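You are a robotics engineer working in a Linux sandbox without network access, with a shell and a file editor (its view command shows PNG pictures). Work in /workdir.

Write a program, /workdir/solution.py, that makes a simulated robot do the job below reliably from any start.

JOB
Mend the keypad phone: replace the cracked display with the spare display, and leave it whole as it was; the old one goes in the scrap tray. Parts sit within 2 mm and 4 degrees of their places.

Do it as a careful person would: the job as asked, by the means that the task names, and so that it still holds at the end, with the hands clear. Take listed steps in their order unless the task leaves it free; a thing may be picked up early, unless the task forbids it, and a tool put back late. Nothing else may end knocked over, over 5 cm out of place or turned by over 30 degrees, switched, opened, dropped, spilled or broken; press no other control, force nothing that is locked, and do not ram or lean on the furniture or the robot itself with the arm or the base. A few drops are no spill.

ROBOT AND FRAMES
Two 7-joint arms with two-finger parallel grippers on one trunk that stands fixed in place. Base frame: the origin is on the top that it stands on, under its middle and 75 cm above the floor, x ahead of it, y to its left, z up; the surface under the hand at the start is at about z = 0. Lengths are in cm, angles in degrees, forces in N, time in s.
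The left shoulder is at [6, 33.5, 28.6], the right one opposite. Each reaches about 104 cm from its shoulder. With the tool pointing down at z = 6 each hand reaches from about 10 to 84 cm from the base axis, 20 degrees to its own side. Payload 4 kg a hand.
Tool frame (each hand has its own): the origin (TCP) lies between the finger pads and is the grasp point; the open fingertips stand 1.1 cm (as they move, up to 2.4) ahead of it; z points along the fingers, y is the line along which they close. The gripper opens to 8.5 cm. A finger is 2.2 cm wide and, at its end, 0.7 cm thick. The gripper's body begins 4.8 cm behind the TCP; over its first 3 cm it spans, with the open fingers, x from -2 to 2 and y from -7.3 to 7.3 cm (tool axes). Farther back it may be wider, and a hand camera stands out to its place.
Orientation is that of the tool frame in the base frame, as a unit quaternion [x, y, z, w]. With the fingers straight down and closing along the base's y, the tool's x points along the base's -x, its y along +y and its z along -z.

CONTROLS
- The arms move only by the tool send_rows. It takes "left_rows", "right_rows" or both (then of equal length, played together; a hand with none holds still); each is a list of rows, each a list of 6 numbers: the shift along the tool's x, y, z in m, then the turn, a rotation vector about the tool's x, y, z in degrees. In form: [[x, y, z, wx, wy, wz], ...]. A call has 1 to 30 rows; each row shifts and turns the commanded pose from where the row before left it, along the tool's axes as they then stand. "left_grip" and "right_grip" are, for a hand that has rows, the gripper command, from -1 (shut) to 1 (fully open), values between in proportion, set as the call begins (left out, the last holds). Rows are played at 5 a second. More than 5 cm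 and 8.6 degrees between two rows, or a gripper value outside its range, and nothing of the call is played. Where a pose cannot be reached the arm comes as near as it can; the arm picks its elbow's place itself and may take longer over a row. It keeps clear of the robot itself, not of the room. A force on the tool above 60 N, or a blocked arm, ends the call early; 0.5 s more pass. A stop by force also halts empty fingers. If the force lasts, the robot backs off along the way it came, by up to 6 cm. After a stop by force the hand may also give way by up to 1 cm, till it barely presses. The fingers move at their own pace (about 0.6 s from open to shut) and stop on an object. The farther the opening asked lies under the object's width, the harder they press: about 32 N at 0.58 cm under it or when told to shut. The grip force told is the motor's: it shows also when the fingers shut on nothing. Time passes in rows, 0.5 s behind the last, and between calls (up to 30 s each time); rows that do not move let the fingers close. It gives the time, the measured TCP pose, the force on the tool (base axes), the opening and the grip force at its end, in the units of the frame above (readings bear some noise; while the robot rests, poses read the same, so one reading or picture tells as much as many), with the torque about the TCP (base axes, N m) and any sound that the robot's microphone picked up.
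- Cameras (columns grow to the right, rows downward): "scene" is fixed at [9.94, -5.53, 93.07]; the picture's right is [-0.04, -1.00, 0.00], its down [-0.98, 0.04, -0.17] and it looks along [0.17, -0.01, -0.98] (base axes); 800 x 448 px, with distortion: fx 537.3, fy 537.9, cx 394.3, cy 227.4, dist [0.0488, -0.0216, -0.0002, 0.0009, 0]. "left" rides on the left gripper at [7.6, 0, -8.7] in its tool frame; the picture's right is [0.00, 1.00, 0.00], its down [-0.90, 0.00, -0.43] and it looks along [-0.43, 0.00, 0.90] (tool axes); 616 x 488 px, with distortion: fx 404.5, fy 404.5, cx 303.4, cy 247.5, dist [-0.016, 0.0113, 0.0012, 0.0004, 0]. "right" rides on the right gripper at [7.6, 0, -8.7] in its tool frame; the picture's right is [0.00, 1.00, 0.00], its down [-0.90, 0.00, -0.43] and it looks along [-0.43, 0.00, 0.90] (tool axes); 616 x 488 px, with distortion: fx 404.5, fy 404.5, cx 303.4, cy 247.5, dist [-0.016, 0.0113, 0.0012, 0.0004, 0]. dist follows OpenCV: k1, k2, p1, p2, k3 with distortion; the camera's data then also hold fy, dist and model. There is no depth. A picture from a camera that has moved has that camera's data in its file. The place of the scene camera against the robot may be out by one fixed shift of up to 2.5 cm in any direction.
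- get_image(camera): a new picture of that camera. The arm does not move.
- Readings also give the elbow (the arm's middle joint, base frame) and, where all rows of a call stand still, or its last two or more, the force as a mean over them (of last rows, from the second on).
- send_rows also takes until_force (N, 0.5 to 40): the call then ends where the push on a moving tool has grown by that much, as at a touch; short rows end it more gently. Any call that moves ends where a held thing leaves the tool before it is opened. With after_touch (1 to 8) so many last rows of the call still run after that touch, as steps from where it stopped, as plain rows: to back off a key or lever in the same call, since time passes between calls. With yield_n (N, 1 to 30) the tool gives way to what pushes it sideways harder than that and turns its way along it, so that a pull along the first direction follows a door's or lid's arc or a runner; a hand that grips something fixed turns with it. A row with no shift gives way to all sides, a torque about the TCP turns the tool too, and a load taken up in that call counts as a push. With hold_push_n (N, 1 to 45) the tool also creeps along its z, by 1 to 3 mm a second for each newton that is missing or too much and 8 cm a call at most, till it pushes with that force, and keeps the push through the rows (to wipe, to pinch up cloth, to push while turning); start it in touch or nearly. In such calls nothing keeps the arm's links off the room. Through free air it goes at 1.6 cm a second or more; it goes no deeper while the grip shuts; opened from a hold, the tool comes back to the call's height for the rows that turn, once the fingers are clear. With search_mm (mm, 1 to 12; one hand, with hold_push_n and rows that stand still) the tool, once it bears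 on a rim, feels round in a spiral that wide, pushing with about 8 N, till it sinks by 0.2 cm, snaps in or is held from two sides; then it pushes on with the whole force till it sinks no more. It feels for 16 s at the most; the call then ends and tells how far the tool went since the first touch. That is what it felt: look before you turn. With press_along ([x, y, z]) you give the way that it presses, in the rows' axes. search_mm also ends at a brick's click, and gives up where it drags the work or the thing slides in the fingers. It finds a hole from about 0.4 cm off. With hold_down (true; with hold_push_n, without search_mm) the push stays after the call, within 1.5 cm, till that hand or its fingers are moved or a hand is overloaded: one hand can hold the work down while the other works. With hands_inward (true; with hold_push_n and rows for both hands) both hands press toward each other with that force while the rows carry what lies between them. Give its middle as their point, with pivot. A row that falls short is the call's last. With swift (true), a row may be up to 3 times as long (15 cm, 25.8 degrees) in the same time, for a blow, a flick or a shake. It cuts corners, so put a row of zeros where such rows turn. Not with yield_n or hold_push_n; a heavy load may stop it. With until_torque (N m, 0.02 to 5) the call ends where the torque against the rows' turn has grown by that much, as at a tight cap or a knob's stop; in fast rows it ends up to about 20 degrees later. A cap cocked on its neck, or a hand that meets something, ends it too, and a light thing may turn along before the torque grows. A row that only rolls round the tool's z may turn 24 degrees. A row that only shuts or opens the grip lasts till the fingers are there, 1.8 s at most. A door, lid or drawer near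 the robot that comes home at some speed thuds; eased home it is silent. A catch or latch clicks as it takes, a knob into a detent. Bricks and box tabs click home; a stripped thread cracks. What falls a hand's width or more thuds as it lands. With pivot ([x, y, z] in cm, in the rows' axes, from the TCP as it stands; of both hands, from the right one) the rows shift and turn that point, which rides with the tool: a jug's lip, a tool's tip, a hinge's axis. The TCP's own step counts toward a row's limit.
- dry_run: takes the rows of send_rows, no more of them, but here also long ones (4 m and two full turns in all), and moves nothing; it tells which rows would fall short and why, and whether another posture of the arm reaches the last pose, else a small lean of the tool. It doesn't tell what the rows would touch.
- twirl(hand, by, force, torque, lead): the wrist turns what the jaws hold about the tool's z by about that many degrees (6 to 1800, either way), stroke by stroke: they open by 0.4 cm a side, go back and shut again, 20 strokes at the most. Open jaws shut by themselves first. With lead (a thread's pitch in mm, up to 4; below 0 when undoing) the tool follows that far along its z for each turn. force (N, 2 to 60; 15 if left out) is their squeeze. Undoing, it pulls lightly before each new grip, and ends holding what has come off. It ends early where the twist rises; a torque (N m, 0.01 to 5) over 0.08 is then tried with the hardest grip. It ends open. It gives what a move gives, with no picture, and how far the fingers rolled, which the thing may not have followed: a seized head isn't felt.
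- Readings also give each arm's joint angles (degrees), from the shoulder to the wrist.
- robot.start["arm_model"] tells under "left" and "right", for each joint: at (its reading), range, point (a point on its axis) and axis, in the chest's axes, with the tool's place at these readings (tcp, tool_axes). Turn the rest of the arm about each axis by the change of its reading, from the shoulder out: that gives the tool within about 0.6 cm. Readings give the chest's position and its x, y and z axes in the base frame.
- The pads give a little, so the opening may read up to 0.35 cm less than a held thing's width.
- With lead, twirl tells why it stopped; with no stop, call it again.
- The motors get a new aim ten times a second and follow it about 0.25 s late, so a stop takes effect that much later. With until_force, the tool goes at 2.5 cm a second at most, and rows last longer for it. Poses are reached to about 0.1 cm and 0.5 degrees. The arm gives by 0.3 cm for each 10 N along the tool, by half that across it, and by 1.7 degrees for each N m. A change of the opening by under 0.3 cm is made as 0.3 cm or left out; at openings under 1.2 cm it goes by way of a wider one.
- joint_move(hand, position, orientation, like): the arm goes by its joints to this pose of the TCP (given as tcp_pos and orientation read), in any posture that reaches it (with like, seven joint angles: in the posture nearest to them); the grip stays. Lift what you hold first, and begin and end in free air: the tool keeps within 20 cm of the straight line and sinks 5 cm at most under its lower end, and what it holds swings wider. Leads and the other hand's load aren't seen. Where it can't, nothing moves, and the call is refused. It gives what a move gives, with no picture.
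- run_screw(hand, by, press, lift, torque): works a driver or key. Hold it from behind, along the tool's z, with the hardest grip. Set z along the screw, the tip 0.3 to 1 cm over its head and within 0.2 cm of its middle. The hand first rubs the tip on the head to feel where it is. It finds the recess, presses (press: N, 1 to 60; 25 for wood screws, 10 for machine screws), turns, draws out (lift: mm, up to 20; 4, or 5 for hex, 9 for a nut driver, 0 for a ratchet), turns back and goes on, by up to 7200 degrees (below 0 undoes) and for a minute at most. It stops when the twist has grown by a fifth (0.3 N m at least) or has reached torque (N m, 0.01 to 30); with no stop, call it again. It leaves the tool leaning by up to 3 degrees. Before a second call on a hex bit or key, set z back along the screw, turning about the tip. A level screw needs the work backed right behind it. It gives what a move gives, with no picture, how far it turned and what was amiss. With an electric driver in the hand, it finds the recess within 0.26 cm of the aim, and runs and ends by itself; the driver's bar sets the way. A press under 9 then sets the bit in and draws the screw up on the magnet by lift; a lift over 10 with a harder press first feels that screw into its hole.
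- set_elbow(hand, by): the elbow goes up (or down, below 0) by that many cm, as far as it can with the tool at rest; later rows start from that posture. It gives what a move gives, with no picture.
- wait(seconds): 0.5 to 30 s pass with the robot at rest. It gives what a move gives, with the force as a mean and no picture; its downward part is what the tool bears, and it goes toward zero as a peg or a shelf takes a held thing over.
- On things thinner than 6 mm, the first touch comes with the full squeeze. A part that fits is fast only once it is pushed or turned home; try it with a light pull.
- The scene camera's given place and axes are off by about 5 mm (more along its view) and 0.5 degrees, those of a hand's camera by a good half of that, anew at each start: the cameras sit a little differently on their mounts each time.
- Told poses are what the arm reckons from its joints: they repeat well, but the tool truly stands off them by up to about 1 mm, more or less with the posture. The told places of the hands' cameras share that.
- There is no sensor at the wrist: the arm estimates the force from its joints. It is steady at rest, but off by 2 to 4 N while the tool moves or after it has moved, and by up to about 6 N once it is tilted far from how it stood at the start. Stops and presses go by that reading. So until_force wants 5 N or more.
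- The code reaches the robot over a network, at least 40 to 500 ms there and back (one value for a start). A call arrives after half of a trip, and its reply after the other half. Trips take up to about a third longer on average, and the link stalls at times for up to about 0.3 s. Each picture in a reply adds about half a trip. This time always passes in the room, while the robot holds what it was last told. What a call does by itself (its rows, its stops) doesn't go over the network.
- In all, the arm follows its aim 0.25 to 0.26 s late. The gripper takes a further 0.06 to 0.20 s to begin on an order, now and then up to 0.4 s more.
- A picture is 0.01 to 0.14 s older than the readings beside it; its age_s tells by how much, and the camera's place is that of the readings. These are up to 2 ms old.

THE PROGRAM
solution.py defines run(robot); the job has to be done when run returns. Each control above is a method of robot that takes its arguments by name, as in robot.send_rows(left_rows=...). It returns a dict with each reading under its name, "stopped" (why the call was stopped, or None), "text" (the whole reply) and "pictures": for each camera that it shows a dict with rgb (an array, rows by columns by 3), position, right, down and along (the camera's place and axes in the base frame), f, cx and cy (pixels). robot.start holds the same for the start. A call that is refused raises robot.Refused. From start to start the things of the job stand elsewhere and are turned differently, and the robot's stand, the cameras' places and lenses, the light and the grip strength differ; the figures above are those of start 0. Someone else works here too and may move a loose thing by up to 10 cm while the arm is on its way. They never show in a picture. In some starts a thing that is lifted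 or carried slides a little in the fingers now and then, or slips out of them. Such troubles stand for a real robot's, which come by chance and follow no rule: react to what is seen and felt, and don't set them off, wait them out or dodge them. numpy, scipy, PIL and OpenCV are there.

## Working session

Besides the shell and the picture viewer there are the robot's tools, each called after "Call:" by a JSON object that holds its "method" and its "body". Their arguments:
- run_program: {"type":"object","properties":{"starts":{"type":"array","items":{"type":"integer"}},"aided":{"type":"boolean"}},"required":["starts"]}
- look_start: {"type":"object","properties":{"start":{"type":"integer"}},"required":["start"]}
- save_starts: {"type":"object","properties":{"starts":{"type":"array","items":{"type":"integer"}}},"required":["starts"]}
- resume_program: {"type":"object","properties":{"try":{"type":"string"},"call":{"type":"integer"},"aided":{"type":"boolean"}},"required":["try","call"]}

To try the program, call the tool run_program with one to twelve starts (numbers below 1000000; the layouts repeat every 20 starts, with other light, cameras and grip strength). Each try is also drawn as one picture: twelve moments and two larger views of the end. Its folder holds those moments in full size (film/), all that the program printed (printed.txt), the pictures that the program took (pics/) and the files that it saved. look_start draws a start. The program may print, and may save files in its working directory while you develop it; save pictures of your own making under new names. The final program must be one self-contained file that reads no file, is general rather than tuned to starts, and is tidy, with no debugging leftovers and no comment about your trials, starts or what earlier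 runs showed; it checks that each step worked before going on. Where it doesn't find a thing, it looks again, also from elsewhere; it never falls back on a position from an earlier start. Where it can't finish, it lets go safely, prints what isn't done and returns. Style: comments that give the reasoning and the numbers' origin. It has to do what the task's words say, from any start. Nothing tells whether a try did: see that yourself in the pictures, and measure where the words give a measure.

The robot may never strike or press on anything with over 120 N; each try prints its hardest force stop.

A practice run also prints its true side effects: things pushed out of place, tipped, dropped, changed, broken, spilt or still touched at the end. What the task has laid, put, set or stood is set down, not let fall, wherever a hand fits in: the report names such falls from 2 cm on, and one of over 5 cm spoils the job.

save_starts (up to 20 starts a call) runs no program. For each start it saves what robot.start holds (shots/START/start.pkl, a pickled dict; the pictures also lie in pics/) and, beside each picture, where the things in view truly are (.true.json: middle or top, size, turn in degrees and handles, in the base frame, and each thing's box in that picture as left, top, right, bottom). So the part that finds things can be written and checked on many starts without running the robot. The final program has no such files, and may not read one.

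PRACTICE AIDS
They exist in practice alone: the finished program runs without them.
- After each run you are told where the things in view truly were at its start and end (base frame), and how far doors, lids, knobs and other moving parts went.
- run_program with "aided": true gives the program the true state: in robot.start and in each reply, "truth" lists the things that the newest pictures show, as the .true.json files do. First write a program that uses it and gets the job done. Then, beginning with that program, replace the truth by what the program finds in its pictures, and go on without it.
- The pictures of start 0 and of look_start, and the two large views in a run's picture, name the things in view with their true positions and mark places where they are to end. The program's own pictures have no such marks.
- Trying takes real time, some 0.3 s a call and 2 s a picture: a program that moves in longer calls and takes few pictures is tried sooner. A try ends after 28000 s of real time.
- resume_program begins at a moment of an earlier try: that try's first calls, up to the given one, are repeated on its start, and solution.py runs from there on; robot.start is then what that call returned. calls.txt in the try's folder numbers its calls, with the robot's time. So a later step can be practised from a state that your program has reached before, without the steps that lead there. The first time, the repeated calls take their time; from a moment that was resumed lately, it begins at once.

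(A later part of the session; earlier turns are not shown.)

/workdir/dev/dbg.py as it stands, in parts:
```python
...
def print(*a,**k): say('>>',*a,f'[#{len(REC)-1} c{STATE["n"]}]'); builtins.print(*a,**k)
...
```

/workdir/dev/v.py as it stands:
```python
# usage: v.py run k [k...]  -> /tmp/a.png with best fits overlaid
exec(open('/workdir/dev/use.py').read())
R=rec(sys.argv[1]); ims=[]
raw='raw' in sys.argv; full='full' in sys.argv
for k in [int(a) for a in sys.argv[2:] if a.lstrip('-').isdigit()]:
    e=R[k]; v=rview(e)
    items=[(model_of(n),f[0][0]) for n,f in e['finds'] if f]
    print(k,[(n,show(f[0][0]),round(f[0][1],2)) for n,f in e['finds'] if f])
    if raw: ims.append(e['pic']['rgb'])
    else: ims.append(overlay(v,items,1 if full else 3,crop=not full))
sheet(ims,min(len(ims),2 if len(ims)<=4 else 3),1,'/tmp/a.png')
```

```bash
cd /workdir && grep -v "find \[" runs/024_start8/log.txt | sed -n '/fit the spare/,/fit the bezel/p' | cut -c1-200 | head -150
```

```text
STEP fit the spare display [call 104 t 122.1]
      mv [17.253 32.706  3.873  0.045  0.099 11.561] err [-0.07   0.164 -0.063  0.091 -0.239  0.487] [-1.3  0.9  0. ] 
    #30 c106 DISPLAY ['0.97/1.00', '0.97/1.00', '0.97/1.00']
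  located spare display [ 11.824   9.691   1.528  -0.163   0.075 -11.657] TRUE [11.8, 9.7, 1.3] -11 t0
      mv [ 0.037 -0.105  2.258 -0.027  0.072 -0.05 ] err [-0.048  0.091  0.008 -0.114  0.012  0.277] [-2.2  0.1  0.4] 
      mv [ 0.014 -0.028  0.817  0.034 -0.003 -0.083] err [-0.07   0.085  0.028 -0.114  0.012  0.277] [-2.   0.7 -0.1] 
  at grip [-0.07   0.085  0.028 -0.114  0.012  0.277] False [-2.   0.7 -0.1]
  gripped 3.6 40.7 [-2.   0.7  0.2]
      mv [ 0.     0.001 -1.    -0.     0.    -0.   ] err [-0.015  0.073  0.03  -0.08   0.008  0.194] [ 0.   1.2 -1.5] 
      mv [-0.011  0.053 -1.287 -0.056  0.006  0.136] err [-0.022 -0.006 -0.032  0.    -0.    -0.   ] [-1.   0.9 -0.3] 
    #31 c112 DISPLAY ['0.96/0.94', '0.96/0.94', '0.94/0.88']
  hold [-0.08  -0.015  0.088  3.666  0.025 -0.187] 3.6 TRUE [11.8, 9.8, 3.7] -12 t4
      mv [-17.414 -11.338  -0.166   3.732  -0.415 -11.736] err [-0.041  0.063  0.093  0.031  0.034 -0.081] [-0.7  2.3 -2.6] 
    #32 c114 DISPLAY ['0.97/0.94', '0.97/0.94', '0.97/0.94']
  hold [-0.08  -0.015  0.091  3.692  0.076 -0.183] 3.6 TRUE [26.5, -5.0, 3.7] 0 t0
    #32 c114 PHONE ['0.98/1.00', '0.98/1.00', '0.98/1.00']
  on phone [ 0.049  0.059  1.555  0.056  0.083 -0.044] phone [23.811 -5.039  1.97  -0.03  -0.017 -0.255]
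      mv [ 0.024  0.041  0.923  0.078 -0.062 -0.096] err [ 0.008  0.049  0.021 -0.056 -0.025  0.157] [-0.8  1.3 -0.6] 
    #33 c116 DISPLAY ['0.97/0.94', '0.97/0.94', '0.97/0.94']
  hold [-0.081 -0.016  0.092  3.703  0.081 -0.172] 3.6 TRUE [26.5, -5.0, 2.8] 0 t0
    #33 c116 PHONE ['0.92/1.00', '0.92/1.00', '0.92/1.00']
  on phone [ 0.001  0.059  0.688  0.107 -0.044 -0.08 ] phone [23.802 -5.046  1.959 -0.069 -0.003 -0.32 ]
      mv [ 0.006 -0.016  0.106  0.067  0.021  0.027] err [ 0.    -0.044  0.005 -0.107 -0.039  0.083] [-0.9  1.7 -0.3] 
      mv [ 0.002  0.09   1.196  0.032  0.012 -0.025] err [-0.051 -0.054 -0.926 -0.107 -0.039  0.083] [-1.4  1.   0.8] STOP
    #34 c119 DISPLAY ['0.97/0.94', '0.97/0.94', '0.97/0.92']
  hold [-0.08  -0.016  0.092  3.71   0.063 -0.169] 3.6 TRUE [26.5, -5.0, 2.5] 0 t0
    #34 c119 PHONE ['0.97/1.00', '0.97/1.00', '0.97/1.00']
  on phone [ 0.023  0.008  0.339  0.083 -0.09  -0.098] phone [23.83  -5.046  1.949 -0.038  0.026 -0.299]
  TOUCH spare display 0.026 [0.333 0.338 0.34  0.345] True
      mv [ 0.005 -0.128 -2.157  0.    -0.    -0.   ] err [ 0.05  -0.011 -0.019  0.003 -0.115  0.004] [-0.4  0.3 -0.6] 
      mv [ 0.052 -0.126  0.197 -3.666  0.162  0.167] err [ 0.033 -0.029  0.007 -0.    -0.115 -0.397] [-1.5  1.4 -0.8] 
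    #35 c123 DISPLAY ['0.97/1.00', '0.97/1.00']
  located spare display [26.337 -5.093  2.466 -0.028  1.547  0.763] TRUE [26.3, -5.0, 2.2] 1 t2
    #35 c123 PHONE ['0.98/1.00', '0.98/1.00', '0.98/1.00']
  on phone [-0.165 -0.027  0.072 -0.039  1.538  0.983] phone [23.822 -5.056  1.974  0.008  0.009 -0.221]
  CHECK spare display 0.197 [0.129 0.134 0.02  0.025]
>> fit the spare display: the spare display is not down on its seat [#35 c123]
STEP fit the spare display [call 123 t 143.2]
      mv [ 0.186 -0.034 -0.002 -0.     0.034 -1.041] err [-0.043 -0.008  0.017  0.001 -0.115 -0.268] [-1.1  1.4 -0.7] 
    #36 c125 DISPLAY ['0.97/1.00', '0.97/1.00', '0.97/1.00']
  located spare display [26.361 -5.079  2.466 -0.276  1.472  0.824] TRUE [26.3, -5.0, 2.2] 1 t2
    #36 c125 PHONE ['0.98/1.00', '0.98/1.00', '0.98/1.00']
  on phone [-0.159 -0.027  0.065 -0.288  1.472  0.995] phone [23.84  -5.044  1.981  0.009 -0.    -0.17 ]
  CHECK spare display 0.191 [0.127 0.116 0.024 0.013]
      mv [-0.01   0.016  1.296 -0.     0.034  0.016] err [ 0.031 -0.001  0.056  0.001 -0.115 -0.089] [-1.7  1.8  0. ] 
      mv [-0.009  0.     0.803 -0.     0.034  0.027] err [ 0.001 -0.011 -0.014  0.001 -0.115 -0.089] [-0.9  1.1  0.6] 
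  at grip [ 0.001 -0.011 -0.014  0.001 -0.115 -0.089] False [-0.9  1.1  0.6]
  gripped 3.6 41.0 [-0.7  1.1  0.7]
      mv [-0.001 -0.    -1.    -0.     0.     0.   ] err [-0.02   0.012 -0.04   0.001 -0.08  -0.062] [-0.3  1.7  0.1] 
      mv [-0.014  0.008 -0.409  0.    -0.056 -0.044] err [-0.04   0.009 -0.069 -0.    -0.    -0.   ] [-0.6  1.9  0.2] 
    #37 c131 DISPLAY ['0.97/0.99', '0.97/0.99', '0.97/0.99']
  hold [-0.011 -0.005 -0.057 -0.109  1.688 -0.081] 3.6 TRUE [26.4, -5.0, 3.7] 1 t2
      mv [-0.081  0.014  0.083 -0.103 -1.575  1.006] err [ 0.012 -0.059 -0.052  0.117  0.428  0.024] [-1.7  1.8  0. ] 
    #38 c133 DISPLAY ['0.97/0.99', '0.97/0.99', '0.97/0.99']
  hold [-0.012 -0.005 -0.056 -0.095  1.694 -0.073] 3.6 TRUE [26.5, -5.1, 3.6] 0 t0
    #38 c133 PHONE ['0.94/1.00', '0.94/1.00', '0.94/1.00']
  on phone [-0.024 -0.066  1.43  -0.103  0.465  0.026] phone [23.836 -5.038  1.973  0.009 -0.031 -0.215]
      mv [ 0.019  0.021  0.694 -0.019 -0.166  0.045] err [-0.009  0.037  0.07   0.216  0.122 -0.03 ] [-0.7  1.  -1.1] 
    #39 c135 DISPLAY ['0.97/0.99', '0.97/0.99', '0.97/0.99']
  hold [-0.012 -0.005 -0.056 -0.104  1.707 -0.077] 3.6 TRUE [26.5, -5.0, 2.8] 0 t0
    #39 c135 PHONE ['0.97/1.00', '0.97/1.00', '0.97/1.00']
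  on phone [ 0.008  0.021  0.629 -0.216  0.065  0.036] phone [23.834 -5.029  1.978 -0.     0.037 -0.231]
      mv [ 0.004 -0.003  0.078 -0.064  0.02   0.021] err [-0.002  0.019 -0.069  0.215  0.066 -0.042] [-0.6  1.  -1.1] 
      mv [ 0.036 -0.006  1.22  -0.064 -0.02   0.013] err [ 0.009 -0.01  -0.709  0.1    0.066 -0.04 ] [-1.9  1.7  0.4] STOP
    #40 c138 DISPLAY ['0.97/0.99', '0.97/0.99', '0.97/0.99']
  hold [-0.012 -0.004 -0.056 -0.131  1.709 -0.083] 3.6 TRUE [26.5, -5.0, 2.2] 0 t0
    #40 c138 PHONE ['0.97/1.00', '0.97/1.00', '0.97/1.00']
  on phone [-0.025 -0.007  0.094 -0.134  0.117  0.066] phone [23.828 -5.035  1.99   0.005 -0.012 -0.265]
  TOUCH spare display 0.027 [0.103 0.094 0.094 0.085] True
      mv [-0.048  0.    -2.057 -0.     0.    -0.   ] err [-0.02   0.09  -0.022  0.115 -0.    -0.002] [-0.5  0.7 -1.8] 
      mv [-0.046 -0.031  0.038 -0.032  1.604  0.085] err [-0.057 -0.005  0.037  0.     0.115  0.03 ] [-1.5  2.   0.1] 
    #41 c142 DISPLAY ['0.97/1.00', '0.97/1.00', '0.97/1.00']
  located spare display [26.5   -5.056  2.406 -0.148  0.351 -0.254] TRUE [26.5, -5.0, 2.2] 0 t0
    #41 c142 PHONE ['0.98/1.00', '0.98/1.00', '0.98/1.00']
  on phone [-0.016 -0.007 -0.005 -0.166  0.344  0.005] phone [23.836 -5.037  1.991  0.018  0.007 -0.259]
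  CHECK spare display 0.016 [ 0.01   0.006 -0.007 -0.011]
STEP fit the bezel [call 142 t 160.4]
```

```bash
cd /workdir && python3 dev/v.py 024_start10 49 50 55 58; grep -h "at grip" runs/02[134]*/log.txt | awk '{print}' | cut -c1-90 | sort -k5 -n | head -0; grep -h -B8 -A1 "at grip" runs/02[134]*/log.txt | grep -E "located|at grip|gripped|>>" | python3 -c "
import sys,re
name=None
for l in sys.stdin:
    if 'located' in l: name=l.split()[1]
    elif 'at grip' in l: z=float(l.split('[')[1].split(']')[0].split()[2]); st='True' in l
    elif 'gripped' in l or '>>' in l:
        if z<-0.08: print(name,z,st,l.strip()[:60])
"
```

```text
49 [('DISPLAY', array([ 31.472, -10.848,   1.57 ,   0.508,  10.274,   0.206]), np.float64(0.91))]
50 [('DISPLAY', array([ 31.213, -10.859,   1.416,   0.127,   7.111,   0.046]), np.float64(0.93))]
55 [('TRAY', array([ 34.245, -21.547,   1.96 ,   0.173,   0.181, -17.579]), np.float64(0.98))]
58 [('DISPLAY', array([ 31.251, -10.902,   1.459,   0.073,   7.127,  -0.017]), np.float64(0.92))]
cracked -0.089 False gripped 3.6 31.0 [ 1.8 -2.1  5.2]
bezel -0.12 False gripped 4.3 31.0 [ 0.3 -2.1  7.8]
cracked -0.087 False gripped 3.59 27.4 [-0.1  0.3  4.1]
cracked -0.099 False gripped 3.58 23.6 [1.2 0.6 2.1]
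cracked -0.305 False gripped 2.85 1.0 [ 0.2 -1.6  8.5]
cracked -0.39 False >> put the cracked display in the scrap tray: a finger lande
cracked -0.314 False gripped 2.72 2.9 [-0.5 -0.2  6.7]
cracked -0.426 True >> put the cracked display in the scrap tray: a finger lande
cracked -0.288 False gripped 3.01 3.6 [-0.3 -6.   1. ]
cracked -0.208 False gripped 2.91 1.7 [-1.2  3.   6.7]
cracked -0.281 False gripped 2.94 2.5 [0.6 4.7 7.3]
cover -0.089 False gripped 5.0 41.3 [-0.7  1.5  1.2]
```

View /tmp/a.png

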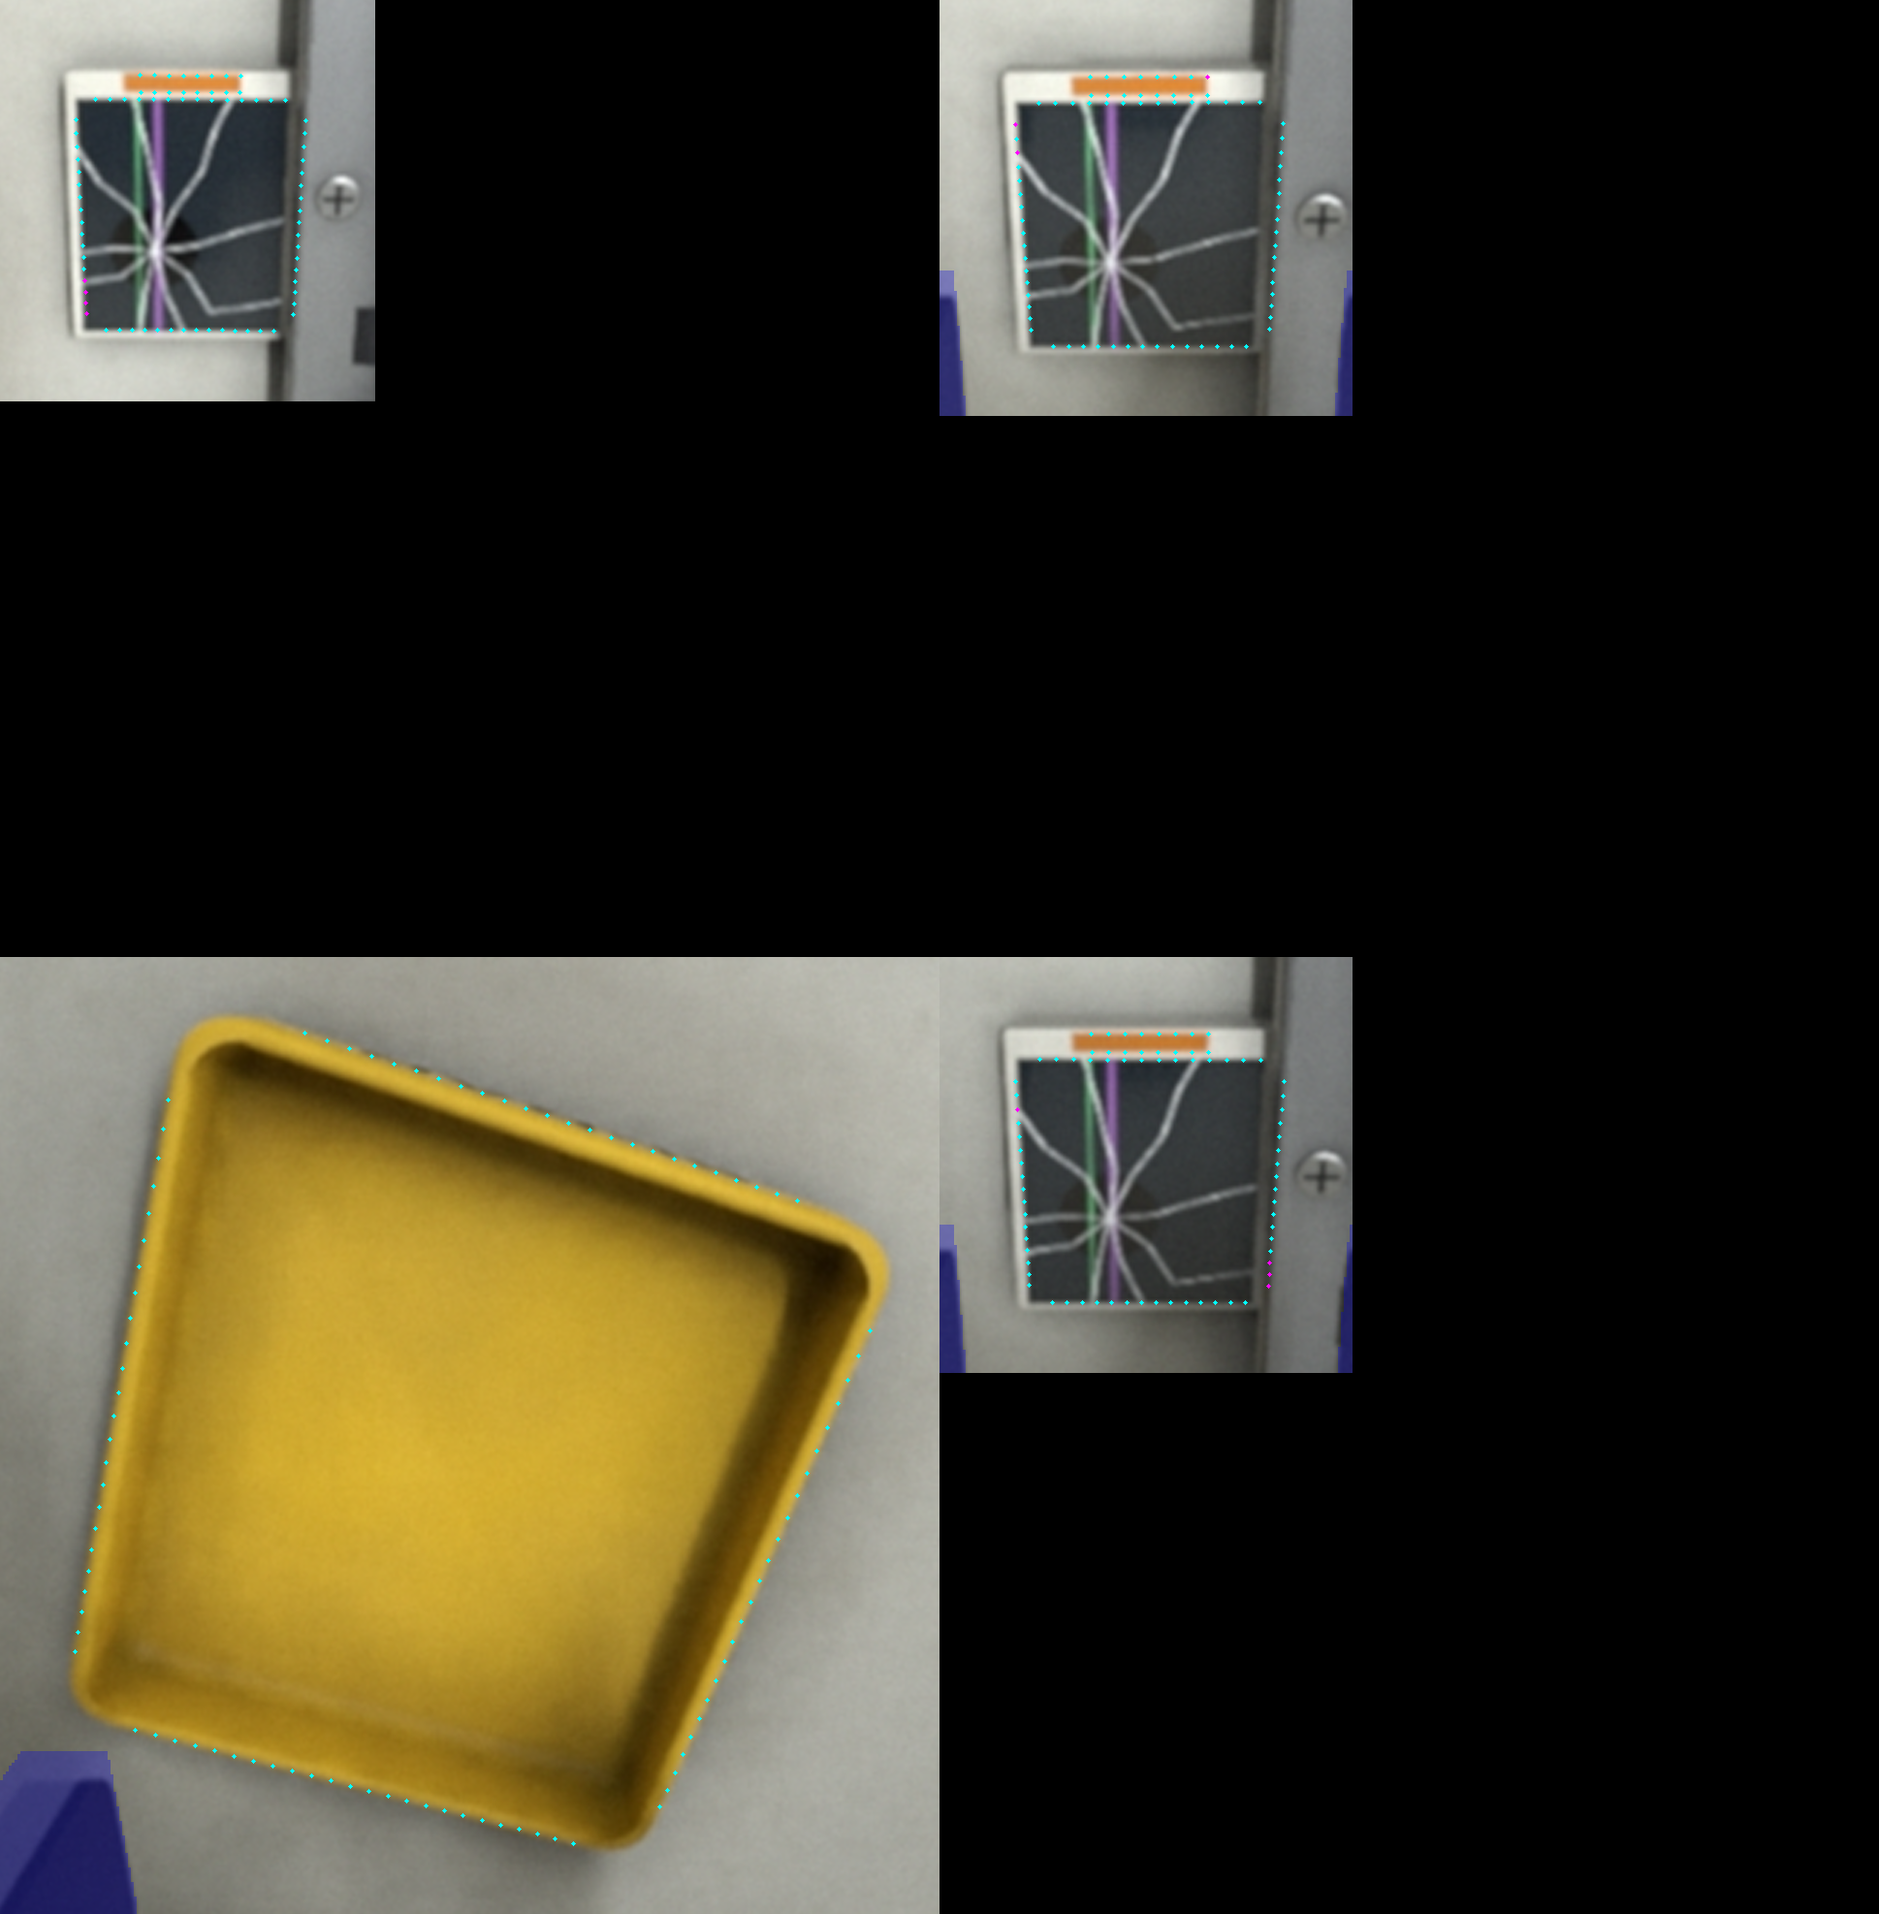

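```bash
cd /workdir && for s in 15 27; do echo "== $s"; sed -n '/STEP fit the keypad/,/STEP fit the cover/p' runs/024_start$s/log.txt | grep -E "STEP|TOUCH|CHECK|>>|hold|on phone|gripped" | cut -c1-130; done; echo; grep -h "CHECK keypad" -B1 runs/02[1-4]*/log.txt | grep -v '^--' | cut -c1-80
```

```text
== 15
STEP fit the keypad [call 147 t 184.4]
  gripped 3.64 38.2 [-1.9  1.2  3.2]
  hold [-0.01  -0.002  0.006  0.441  0.284  0.09 ] 3.64 TRUE [35.0, 9.0, 3.7] -5 t1
  hold [-0.023 -0.003  0.023  0.352  0.404  0.072] 3.64 TRUE [26.2, -5.1, 3.6] 0 t0
  on phone [-0.001 -0.07   1.307 -0.071  0.028 -0.027] phone [28.843 -4.975  1.95  -0.035  0.032  0.098]
  hold [-0.027 -0.003  0.028  0.395  0.348  0.065] 3.64 TRUE [26.3, -4.9, 2.9] 0 t0
  on phone [-0.004  0.089  0.687 -0.107  0.26  -0.236] phone [28.855 -5.038  1.914  0.044 -0.141  0.185]
  hold [-0.03  -0.003  0.032  0.354  0.435  0.039] 3.64 TRUE [26.3, -5.1, 2.4] 1 t0
  on phone [ 0.033 -0.058  0.166 -0.065  0.038  0.169] phone [28.85  -5.022  1.944 -0.041 -0.06   0.443]
  TOUCH keypad 0.066 [0.17  0.166 0.167 0.162] True
  hold [-0.027 -0.003  0.028  0.356  0.364  0.051] 3.64 TRUE [26.3, -5.0, 2.4] 0 t0
  on phone [ 0.009  0.021  0.137 -0.002 -0.13  -0.284] phone [28.851 -5.046  1.94   0.014 -0.079  0.221]
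  TOUCH keypad 0.035 [0.131 0.131 0.143 0.143] True
  on phone [ 0.025  0.019  0.068 -0.342 -1.082 -0.318] phone [28.843 -5.044  1.919  0.047 -0.04   0.208]
  CHECK keypad 0.038 [0.003 0.001 0.095 0.092]
>> fit the keypad: the keypad is not down on its seat [#48 c169]
STEP fit the keypad [call 169 t 206.8]
  on phone [ 0.02   0.017  0.077 -0.225 -0.971 -0.304] phone [28.84  -5.042  1.918 -0.013 -0.049  0.208]
  CHECK keypad 0.032 [0.014 0.02  0.095 0.101]
  gripped 3.64 37.8 [-0.3 -0.4  1.1]
  hold [-0.058 -0.002  0.038 -0.416 -0.821  0.328] 3.64 TRUE [26.3, -5.1, 3.8] 0 t1
  hold [-0.058 -0.003  0.039 -0.4   -0.826  0.311] 3.64 TRUE [26.3, -5.0, 3.5] 0 t0
  on phone [0.033 0.034 1.268 0.095 0.021 0.212] phone [28.827 -5.078  1.965 -0.034 -0.161  0.098]
  hold [-0.059 -0.003  0.039 -0.49  -0.993  0.289] 3.64 TRUE [26.2, -5.1, 3.0] 0 t0
  on phone [-0.06  -0.027  0.705  0.042 -0.3    0.046] phone [28.831 -5.02   1.926  0.041 -0.122  0.126]
  hold [-0.059 -0.002  0.039 -0.44  -0.791  0.284] 3.64 TRUE [26.3, -5.0, 2.4] 0 t0
  on phone [ 0.001  0.054  0.18  -0.015  0.304  0.094] phone [28.863 -5.042  1.939  0.037 -0.065  0.191]
  TOUCH keypad 0.059 [0.195 0.194 0.167 0.166] True
  hold [-0.061 -0.002  0.041 -0.406 -0.753  0.274] 3.64 TRUE [26.2, -5.1, 2.4] 0 t0
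  on phone [-0.054 -0.069  0.091  0.083 -0.178  0.043] phone [28.87  -5.038  1.947 -0.03  -0.004  0.229]
  TOUCH keypad 0.071 [0.08  0.086 0.096 0.102] True
  hold [-0.061 -0.002  0.041 -0.468 -0.809  0.234] 3.64 TRUE [26.3, -5.0, 2.4] 0 t0
  on phone [ 0.032  0.043  0.181 -0.003  0.346 -0.001] phone [28.851 -5.045  1.932 -0.005 -0.124  0.121]
  TOUCH keypad 0.043 [0.197 0.197 0.165 0.165] True
  on phone [ 0.074  0.023  0.053 -0.301 -1.224  0.058] phone [28.865 -5.037  1.937 -0.002 -0.086  0.096]
  CHECK keypad 0.077 [-0.019 -0.019  0.085  0.085]
>> fit the keypad: the keypad is not down on its seat [#56 c194]
STEP fit the keypad [call 194 t 231.5]
  on phone [ 0.057  0.027  0.073 -0.225 -1.14   0.03 ] phone [28.87  -5.041  1.921  0.014 -0.04   0.112]
  CHECK keypad 0.059 [0.002 0.008 0.098 0.104]
  gripped 3.64 37.3 [-0.5  1.2  4.9]
  hold [-0.018 -0.001  0.043 -0.541 -0.976 -0.176] 3.64 TRUE [26.3, -5.0, 3.8] 0 t1
  hold [-0.012 -0.002  0.034 -0.582 -1.024 -0.222] 3.64 TRUE [26.3, -5.1, 3.6] 0 t0
  on phone [-0.002 -0.023  1.28   0.222 -0.089  0.004] phone [28.844 -5.037  1.946 -0.    -0.134  0.114]
  hold [-0.015 -0.002  0.038 -0.603 -1.093 -0.216] 3.64 TRUE [26.3, -5.1, 3.0] 0 t0
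  on phone [ 0.035 -0.05   0.688  0.087 -0.199 -0.01 ] phone [28.852 -5.028  1.921  0.001 -0.093  0.249]
  hold [-0.016 -0.002  0.04  -0.579 -0.973 -0.207] 3.64 TRUE [26.2, -5.0, 2.4] 0 t0
  on phone [-0.051  0.044  0.083  0.059  0.103  0.009] phone [28.877 -5.032  1.916 -0.064 -0.046  0.129]
  TOUCH keypad 0.051 [0.086 0.09  0.076 0.08 ] True
  on phone [ 0.005  0.042  0.015 -0.257 -0.153 -0.213] phone [28.87  -5.033  1.947  0.001 -0.089  0.321]
  CHECK keypad 0.052 [-0.009 -0.006 -0.004 -0.   ]
STEP fit the cover [call 213 t 248.5]
== 27
STEP fit the keypad [call 140 t 186.6]
  gripped 3.64 30.2 [-0.9 -0.3  2.4]
  hold [-0.026 -0.015  0.015  0.838  0.065  0.236] 3.64 TRUE [35.3, 3.8, 3.7] -2 t1
  hold [-0.034 -0.016  0.025  0.77   0.112  0.185] 3.64 TRUE [26.2, -5.1, 3.6] 0 t0
  on phone [-0.012 -0.032  1.32   0.213 -0.095 -0.365] phone [28.793 -5.01   1.952  0.097 -0.023  0.322]
  hold [-0.035 -0.016  0.027  0.791  0.049  0.188] 3.64 TRUE [26.2, -5.0, 2.9] 0 t0
  on phone [-0.005  0.067  0.617  0.092 -0.103  0.058] phone [28.82  -4.997  1.944  0.124  0.04   0.474]
  hold [-0.034 -0.015  0.026  0.789  0.076  0.197] 3.64 TRUE [26.3, -5.1, 2.4] 0 t0
  on phone [ 0.047  0.021  0.111  0.104 -0.131  0.016] phone [28.817 -5.01   1.967  0.11   0.095  0.525]
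  TOUCH keypad 0.048 [0.101 0.108 0.113 0.121] True
  on phone [ 0.072 -0.022  0.031 -0.178 -1.416 -0.38 ] phone [28.79  -5.006  1.975  0.066  0.093  0.519]
  CHECK keypad 0.087 [-0.019 -0.008  0.099  0.11 ]
>> fit the keypad: the keypad is not down on its seat [#46 c160]
STEP fit the keypad [call 160 t 208.8]
  on phone [ 0.067 -0.024  0.042 -0.231 -1.37  -0.369] phone [28.797 -5.016  1.957  0.079  0.049  0.483]
  CHECK keypad 0.082 [-0.004  0.003  0.109  0.117]
  gripped 3.64 30.3 [-1.2  2.   3.5]
  hold [-0.001 -0.015  0.002  0.382 -0.779  0.185] 3.64 TRUE [26.3, -5.1, 3.7] 0 t1
  hold [-0.001 -0.015  0.002  0.424 -0.763  0.194] 3.64 TRUE [26.2, -5.0, 3.6] 0 t0
  on phone [-0.025  0.036  1.265  0.18   0.033  0.106] phone [28.795 -5.028  1.967  0.019  0.123  0.429]
  hold [-0.002 -0.014  0.004  0.434 -0.918  0.209] 3.64 TRUE [26.2, -5.1, 3.0] 0 t0
  on phone [ 0.008 -0.058  0.661  0.106 -0.042  0.04 ] phone [28.784 -5.048  1.948  0.103  0.042  0.511]
  hold [-0.006 -0.014  0.008  0.391 -0.688  0.235] 3.64 TRUE [26.2, -5.1, 2.4] 0 t0
  on phone [-0.027 -0.033  0.03   0.045  0.112  0.103] phone [28.814 -5.025  1.959  0.12   0.118  0.473]
  TOUCH keypad 0.038 [0.034 0.037 0.023 0.027] True
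  on phone [ 0.001 -0.022 -0.014 -0.135 -0.168 -0.132] phone [28.815 -4.97   1.951  0.052  0.2    0.457]
  CHECK keypad 0.028 [-0.008  0.006 -0.006  0.008]
STEP fit the cover [call 179 t 229.1]

  on phone [ 0.024  0.032 -0.019 -0.097 -0.191 -0.162] phone [28.881 -4.971  1.9
  CHECK keypad 0.04 [-0.02  -0.021 -0.002 -0.003]
  on phone [ 0.011 -0.01  -0.027 -0.111 -0.241 -0.083] phone [23.865 -5.004  1.9
  CHECK keypad 0.014 [0.    0.005 0.004 0.009]
  on phone [ 0.02   0.005  0.031 -0.431 -0.704  0.012] phone [28.824 -4.99   1.8
  CHECK keypad 0.02 [0.065 0.042 0.114 0.091]
  on phone [ 0.013  0.005  0.044 -0.494 -0.63  -0.011] phone [28.851 -4.988  1.8
  CHECK keypad 0.014 [0.084 0.057 0.126 0.099]
  on phone [ 0.092 -0.004  0.058 -0.205 -1.181 -0.05 ] phone [28.811 -4.991  1.8
  CHECK keypad 0.094 [0.062 0.055 0.154 0.148]
  on phone [ 0.091 -0.009  0.057 -0.273 -1.222 -0.015] phone [28.815 -4.978  1.8
  CHECK keypad 0.092 [0.061 0.05  0.158 0.146]
  on phone [ 0.051  0.018  0.066 -0.432 -1.248 -0.017] phone [28.788 -5.042  1.8
  CHECK keypad 0.053 [0.075 0.052 0.174 0.151]
  on phone [ 0.007 -0.028  0.022 -0.372 -0.045 -0.097] phone [28.844 -5.069  1.8
  CHECK keypad 0.032 [0.085 0.066 0.072 0.054]
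  on phone [ 0.016 -0.027 -0.004 -0.339 -0.184 -0.11 ] phone [28.843 -5.067  1.8
  CHECK keypad 0.032 [0.051 0.035 0.052 0.035]
  on phone [ 0.004 -0.026  0.01  -0.031 -0.106 -0.076] phone [28.858 -9.908  1.9
  CHECK keypad 0.03 [ 0.004 -0.007  0.011 -0.   ]
  on phone [ 0.036 -0.027 -0.039 -0.442 -0.117 -0.048] phone [28.79  -5.108  1.9
  CHECK keypad 0.038 [-0.001  0.    -0.007 -0.006]
  on phone [ 0.011 -0.024 -0.007 -0.181 -0.057  0.02 ] phone [23.861 -5.006  2.0
  CHECK keypad 0.025 [-0.007 -0.006 -0.005 -0.004]
  on phone [-0.004  0.027 -0.016 -0.093 -0.165  0.086] phone [ 23.892 -10.019   
  CHECK keypad 0.031 [-0.003  0.     0.006  0.009]
  on phone [ 0.025  0.019  0.068 -0.342 -1.082 -0.318] phone [28.843 -5.044  1.9
  CHECK keypad 0.038 [0.003 0.001 0.095 0.092]
  on phone [ 0.02   0.017  0.077 -0.225 -0.971 -0.304] phone [28.84  -5.042  1.9
  CHECK keypad 0.032 [0.014 0.02  0.095 0.101]
  on phone [ 0.074  0.023  0.053 -0.301 -1.224  0.058] phone [28.865 -5.037  1.9
  CHECK keypad 0.077 [-0.019 -0.019  0.085  0.085]
  on phone [ 0.057  0.027  0.073 -0.225 -1.14   0.03 ] phone [28.87  -5.041  1.9
  CHECK keypad 0.059 [0.002 0.008 0.098 0.104]
  on phone [ 0.005  0.042  0.015 -0.257 -0.153 -0.213] phone [28.87  -5.033  1.9
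  CHECK keypad 0.052 [-0.009 -0.006 -0.004 -0.   ]
  on phone [ 0.072 -0.022  0.031 -0.178 -1.416 -0.38 ] phone [28.79  -5.006  1.9
  CHECK keypad 0.087 [-0.019 -0.008  0.099  0.11 ]
  on phone [ 0.067 -0.024  0.042 -0.231 -1.37  -0.369] phone [28.797 -5.016  1.9
  CHECK keypad 0.082 [-0.004  0.003  0.109  0.117]
  on phone [ 0.001 -0.022 -0.014 -0.135 -0.168 -0.132] phone [28.815 -4.97   1.9
  CHECK keypad 0.028 [-0.008  0.006 -0.006  0.008]
  on phone [ 0.014 -0.015 -0.004 -0.255 -0.018 -0.24 ] phone [23.84  -5.073  2.0
  CHECK keypad 0.026 [0.017 0.008 0.014 0.005]
```

```bash
cd /workdir && sed -n '/STEP fit the keypad/,/STEP fit the cover/p' runs/024_start15/log.txt | grep -E "STEP|TOUCH|CHECK|>>|mv|on phone|gripped" | cut -c1-130 | head -60
```

```text
STEP fit the keypad [call 147 t 184.4]
      mv [-3.632 13.978  0.178 -0.041 -0.136  5.755] err [-0.003  0.081  0.077  0.349  0.099  0.017] [0.1 0.  0.6] 
      mv [-0.034 -0.043  1.899 -0.105 -0.03  -0.065] err [0.096 0.047 0.044 0.239 0.219 0.077] [-0.3  0.   0.6] 
      mv [-0.03  -0.013  0.747 -0.072 -0.066 -0.023] err [0.056 0.05  0.044 0.239 0.219 0.077] [-0.6 -0.1  0.6] 
  gripped 3.64 38.2 [-1.9  1.2  3.2]
      mv [ 0.001 -0.001 -1.     0.     0.     0.   ] err [ 0.048  0.024 -0.009 -0.316 -0.399 -0.061] [-1.4  0.9 -1.6] 
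      mv [ 0.032  0.018 -1.369 -0.221 -0.279 -0.042] err [-0.003 -0.04   0.012 -0.     0.     0.   ] [ 0.2  0.9 -0.3] 
      mv [  7.458 -14.691  -0.036   0.646   0.081  -4.994] err [-0.03  -0.029  0.039  0.031 -0.1   -0.051] [-0.5  0.1  1.3] 
  on phone [-0.001 -0.07   1.307 -0.071  0.028 -0.027] phone [28.843 -4.975  1.95  -0.035  0.032  0.098]
      mv [-0.017  0.052  0.634 -0.049 -0.098 -0.062] err [-0.01   0.023  0.063  0.072  0.143  0.14 ] [-0.9 -0.5  0.9] 
  on phone [-0.004  0.089  0.687 -0.107  0.26  -0.236] phone [28.855 -5.038  1.914  0.044 -0.141  0.185]
      mv [-0.003 -0.076  0.131 -0.059 -0.161 -0.135] err [-0.004 -0.027 -0.007  0.107  0.259 -0.34 ] [-0.7  0.4  1.5] 
      mv [ 0.007  0.017  1.202 -0.032 -0.078  0.102] err [-0.038 -0.053 -0.796  0.106  0.03  -0.454] [-0.8 -0.8  2.1] STOP
  on phone [ 0.033 -0.058  0.166 -0.065  0.038  0.169] phone [28.85  -5.022  1.944 -0.041 -0.06   0.443]
  TOUCH keypad 0.066 [0.17  0.166 0.167 0.162] True
      mv [ 0.03   0.052 -0.534 -0.064 -0.037  0.17 ] err [-0.036  0.044 -0.066  0.068 -0.075  0.518] [-1.2 -1.1  0.4] 
      mv [ 0.021 -0.005  1.32  -0.02   0.023 -0.156] err [-0.01   0.    -0.736 -0.047 -0.075  0.519] [-0.7  0.8  1.5] STOP
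  on phone [ 0.009  0.021  0.137 -0.002 -0.13  -0.284] phone [28.851 -5.046  1.94   0.014 -0.079  0.221]
  TOUCH keypad 0.035 [0.131 0.131 0.143 0.143] True
      mv [-0.007 -0.02  -1.656 -0.    -0.    -0.   ] err [-0.06   0.01  -0.014  0.114 -0.    -0.115] [-0.1 -0.3 -0.4] 
      mv [ 0.016 -0.007  0.033 -0.378  0.573 -0.017] err [ 0.042  0.034 -0.033  0.     0.115  0.051] [ 0.4  0.  -0.6] 
  on phone [ 0.025  0.019  0.068 -0.342 -1.082 -0.318] phone [28.843 -5.044  1.919  0.047 -0.04   0.208]
  CHECK keypad 0.038 [0.003 0.001 0.095 0.092]
>> fit the keypad: the keypad is not down on its seat [#48 c169]
STEP fit the keypad [call 169 t 206.8]
      mv [-0.022 -0.01   0.01  -0.    -0.034  0.034] err [ 0.061  0.044 -0.023 -0.114  0.115  0.002] [ 0.4 -0.1 -0.6] 
  on phone [ 0.02   0.017  0.077 -0.225 -0.971 -0.304] phone [28.84  -5.042  1.918 -0.013 -0.049  0.208]
  CHECK keypad 0.032 [0.014 0.02  0.095 0.101]
      mv [-0.012 -0.013  0.927  0.034 -0.034 -0.015] err [-0.036  0.034  0.057 -0.229  0.115 -0.098] [ 0.8 -0.5  0.5] 
      mv [ 0.01  -0.011  0.743  0.069 -0.034  0.029] err [-0.026 -0.016  0.037 -0.114  0.115  0.016] [-0.3 -0.1  0.5] 
  gripped 3.64 37.8 [-0.3 -0.4  1.1]
      mv [ 0.001  0.001 -1.    -0.     0.    -0.   ] err [-0.038 -0.071 -0.014  0.034  0.08   0.011] [-0.4  0.6 -1.4] 
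      mv [-0.026 -0.05  -0.385  0.024  0.056  0.008] err [-0.04   0.05  -0.055  0.     0.     0.   ] [-1.   1.6 -1.5] 
      mv [-0.005  0.032  0.145 -0.401  0.658  0.005] err [-0.014  0.002  0.056 -0.056 -0.084 -0.121] [-0.2  1.   0.1] 
  on phone [0.033 0.034 1.268 0.095 0.021 0.212] phone [28.827 -5.078  1.965 -0.034 -0.161  0.098]
      mv [ 0.015 -0.034  0.608  0.052 -0.082  0.129] err [ 0.057  0.021  0.033 -0.207 -0.091 -0.1  ] [0.4 1.1 0.7] 
  on phone [-0.06  -0.027  0.705  0.042 -0.3    0.046] phone [28.831 -5.02   1.926  0.041 -0.122  0.126]
      mv [-0.031  0.042  0.127 -0.102  0.235 -0.021] err [ 0.07   0.031  0.016 -0.043 -0.299 -0.049] [-0.1  1.   0.8] 
      mv [-0.04  -0.02   1.195  0.013  0.09   0.015] err [-0.025  0.038 -0.795  0.073  0.16  -0.161] [-0.7  0.9  2.4] STOP
  on phone [ 0.001  0.054  0.18  -0.015  0.304  0.094] phone [28.863 -5.042  1.939  0.037 -0.065  0.191]
  TOUCH keypad 0.059 [0.195 0.194 0.167 0.166] True
      mv [ 0.021 -0.051 -0.52  -0.018 -0.305  0.091] err [ 0.028 -0.085  0.01   0.017 -0.268  0.021] [ 0.1  0.2 -0.4] 
      mv [-0.025  0.016  1.297 -0.005  0.081 -0.006] err [ 0.059 -0.06  -0.7    0.018 -0.153 -0.093] [-0.4  0.7  1.5] STOP
  on phone [-0.054 -0.069  0.091  0.083 -0.178  0.043] phone [28.87  -5.038  1.947 -0.03  -0.004  0.229]
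  TOUCH keypad 0.071 [0.08  0.086 0.096 0.102] True
      mv [-0.053  0.077 -0.609  0.084  0.177  0.046] err [-0.04   0.008 -0.012  0.031  0.281  0.071] [-0.6  0.3 -1.3] 
      mv [-0.007 -0.011  1.303 -0.009 -0.084 -0.021] err [-0.01   0.044 -0.761 -0.084  0.281  0.07 ] [-0.9  1.7  1.7] STOP
  on phone [ 0.032  0.043  0.181 -0.003  0.346 -0.001] phone [28.851 -5.045  1.932 -0.005 -0.124  0.121]
  TOUCH keypad 0.043 [0.197 0.197 0.165 0.165] True
      mv [ 0.03   0.003 -1.65  -0.    -0.    -0.   ] err [ 0.06   0.06  -0.008  0.115 -0.114 -0.114] [-0.4  0.6  1.1] 
      mv [ 0.076  0.005  0.048  0.425 -0.996 -0.2  ] err [-0.055 -0.063  0.007  0.    -0.115  0.235] [0. 2. 2.] 
  on phone [ 0.074  0.023  0.053 -0.301 -1.224  0.058] phone [28.865 -5.037  1.937 -0.002 -0.086  0.096]
  CHECK keypad 0.077 [-0.019 -0.019  0.085  0.085]
>> fit the keypad: the keypad is not down on its seat [#56 c194]
STEP fit the keypad [call 194 t 231.5]
      mv [-0.04   0.007 -0.002 -0.     0.034 -0.101] err [ 0.012 -0.052 -0.003  0.     0.     0.265] [-0.1  1.8  1.9] 
  on phone [ 0.057  0.027  0.073 -0.225 -1.14   0.03 ] phone [28.87  -5.041  1.921  0.014 -0.04   0.112]
  CHECK keypad 0.059 [0.002 0.008 0.098 0.104]
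      mv [ 0.007  0.015  0.921 -0.    -0.    -0.07 ] err [ 0.051  0.009  0.026 -0.     0.    -0.203] [-0.7  0.5  2. ] 
      mv [-0.015 -0.003  0.752  0.    -0.     0.061] err [ 0.031 -0.011  0.036 -0.     0.    -0.203] [-0.5  0.7  2.2] 
```

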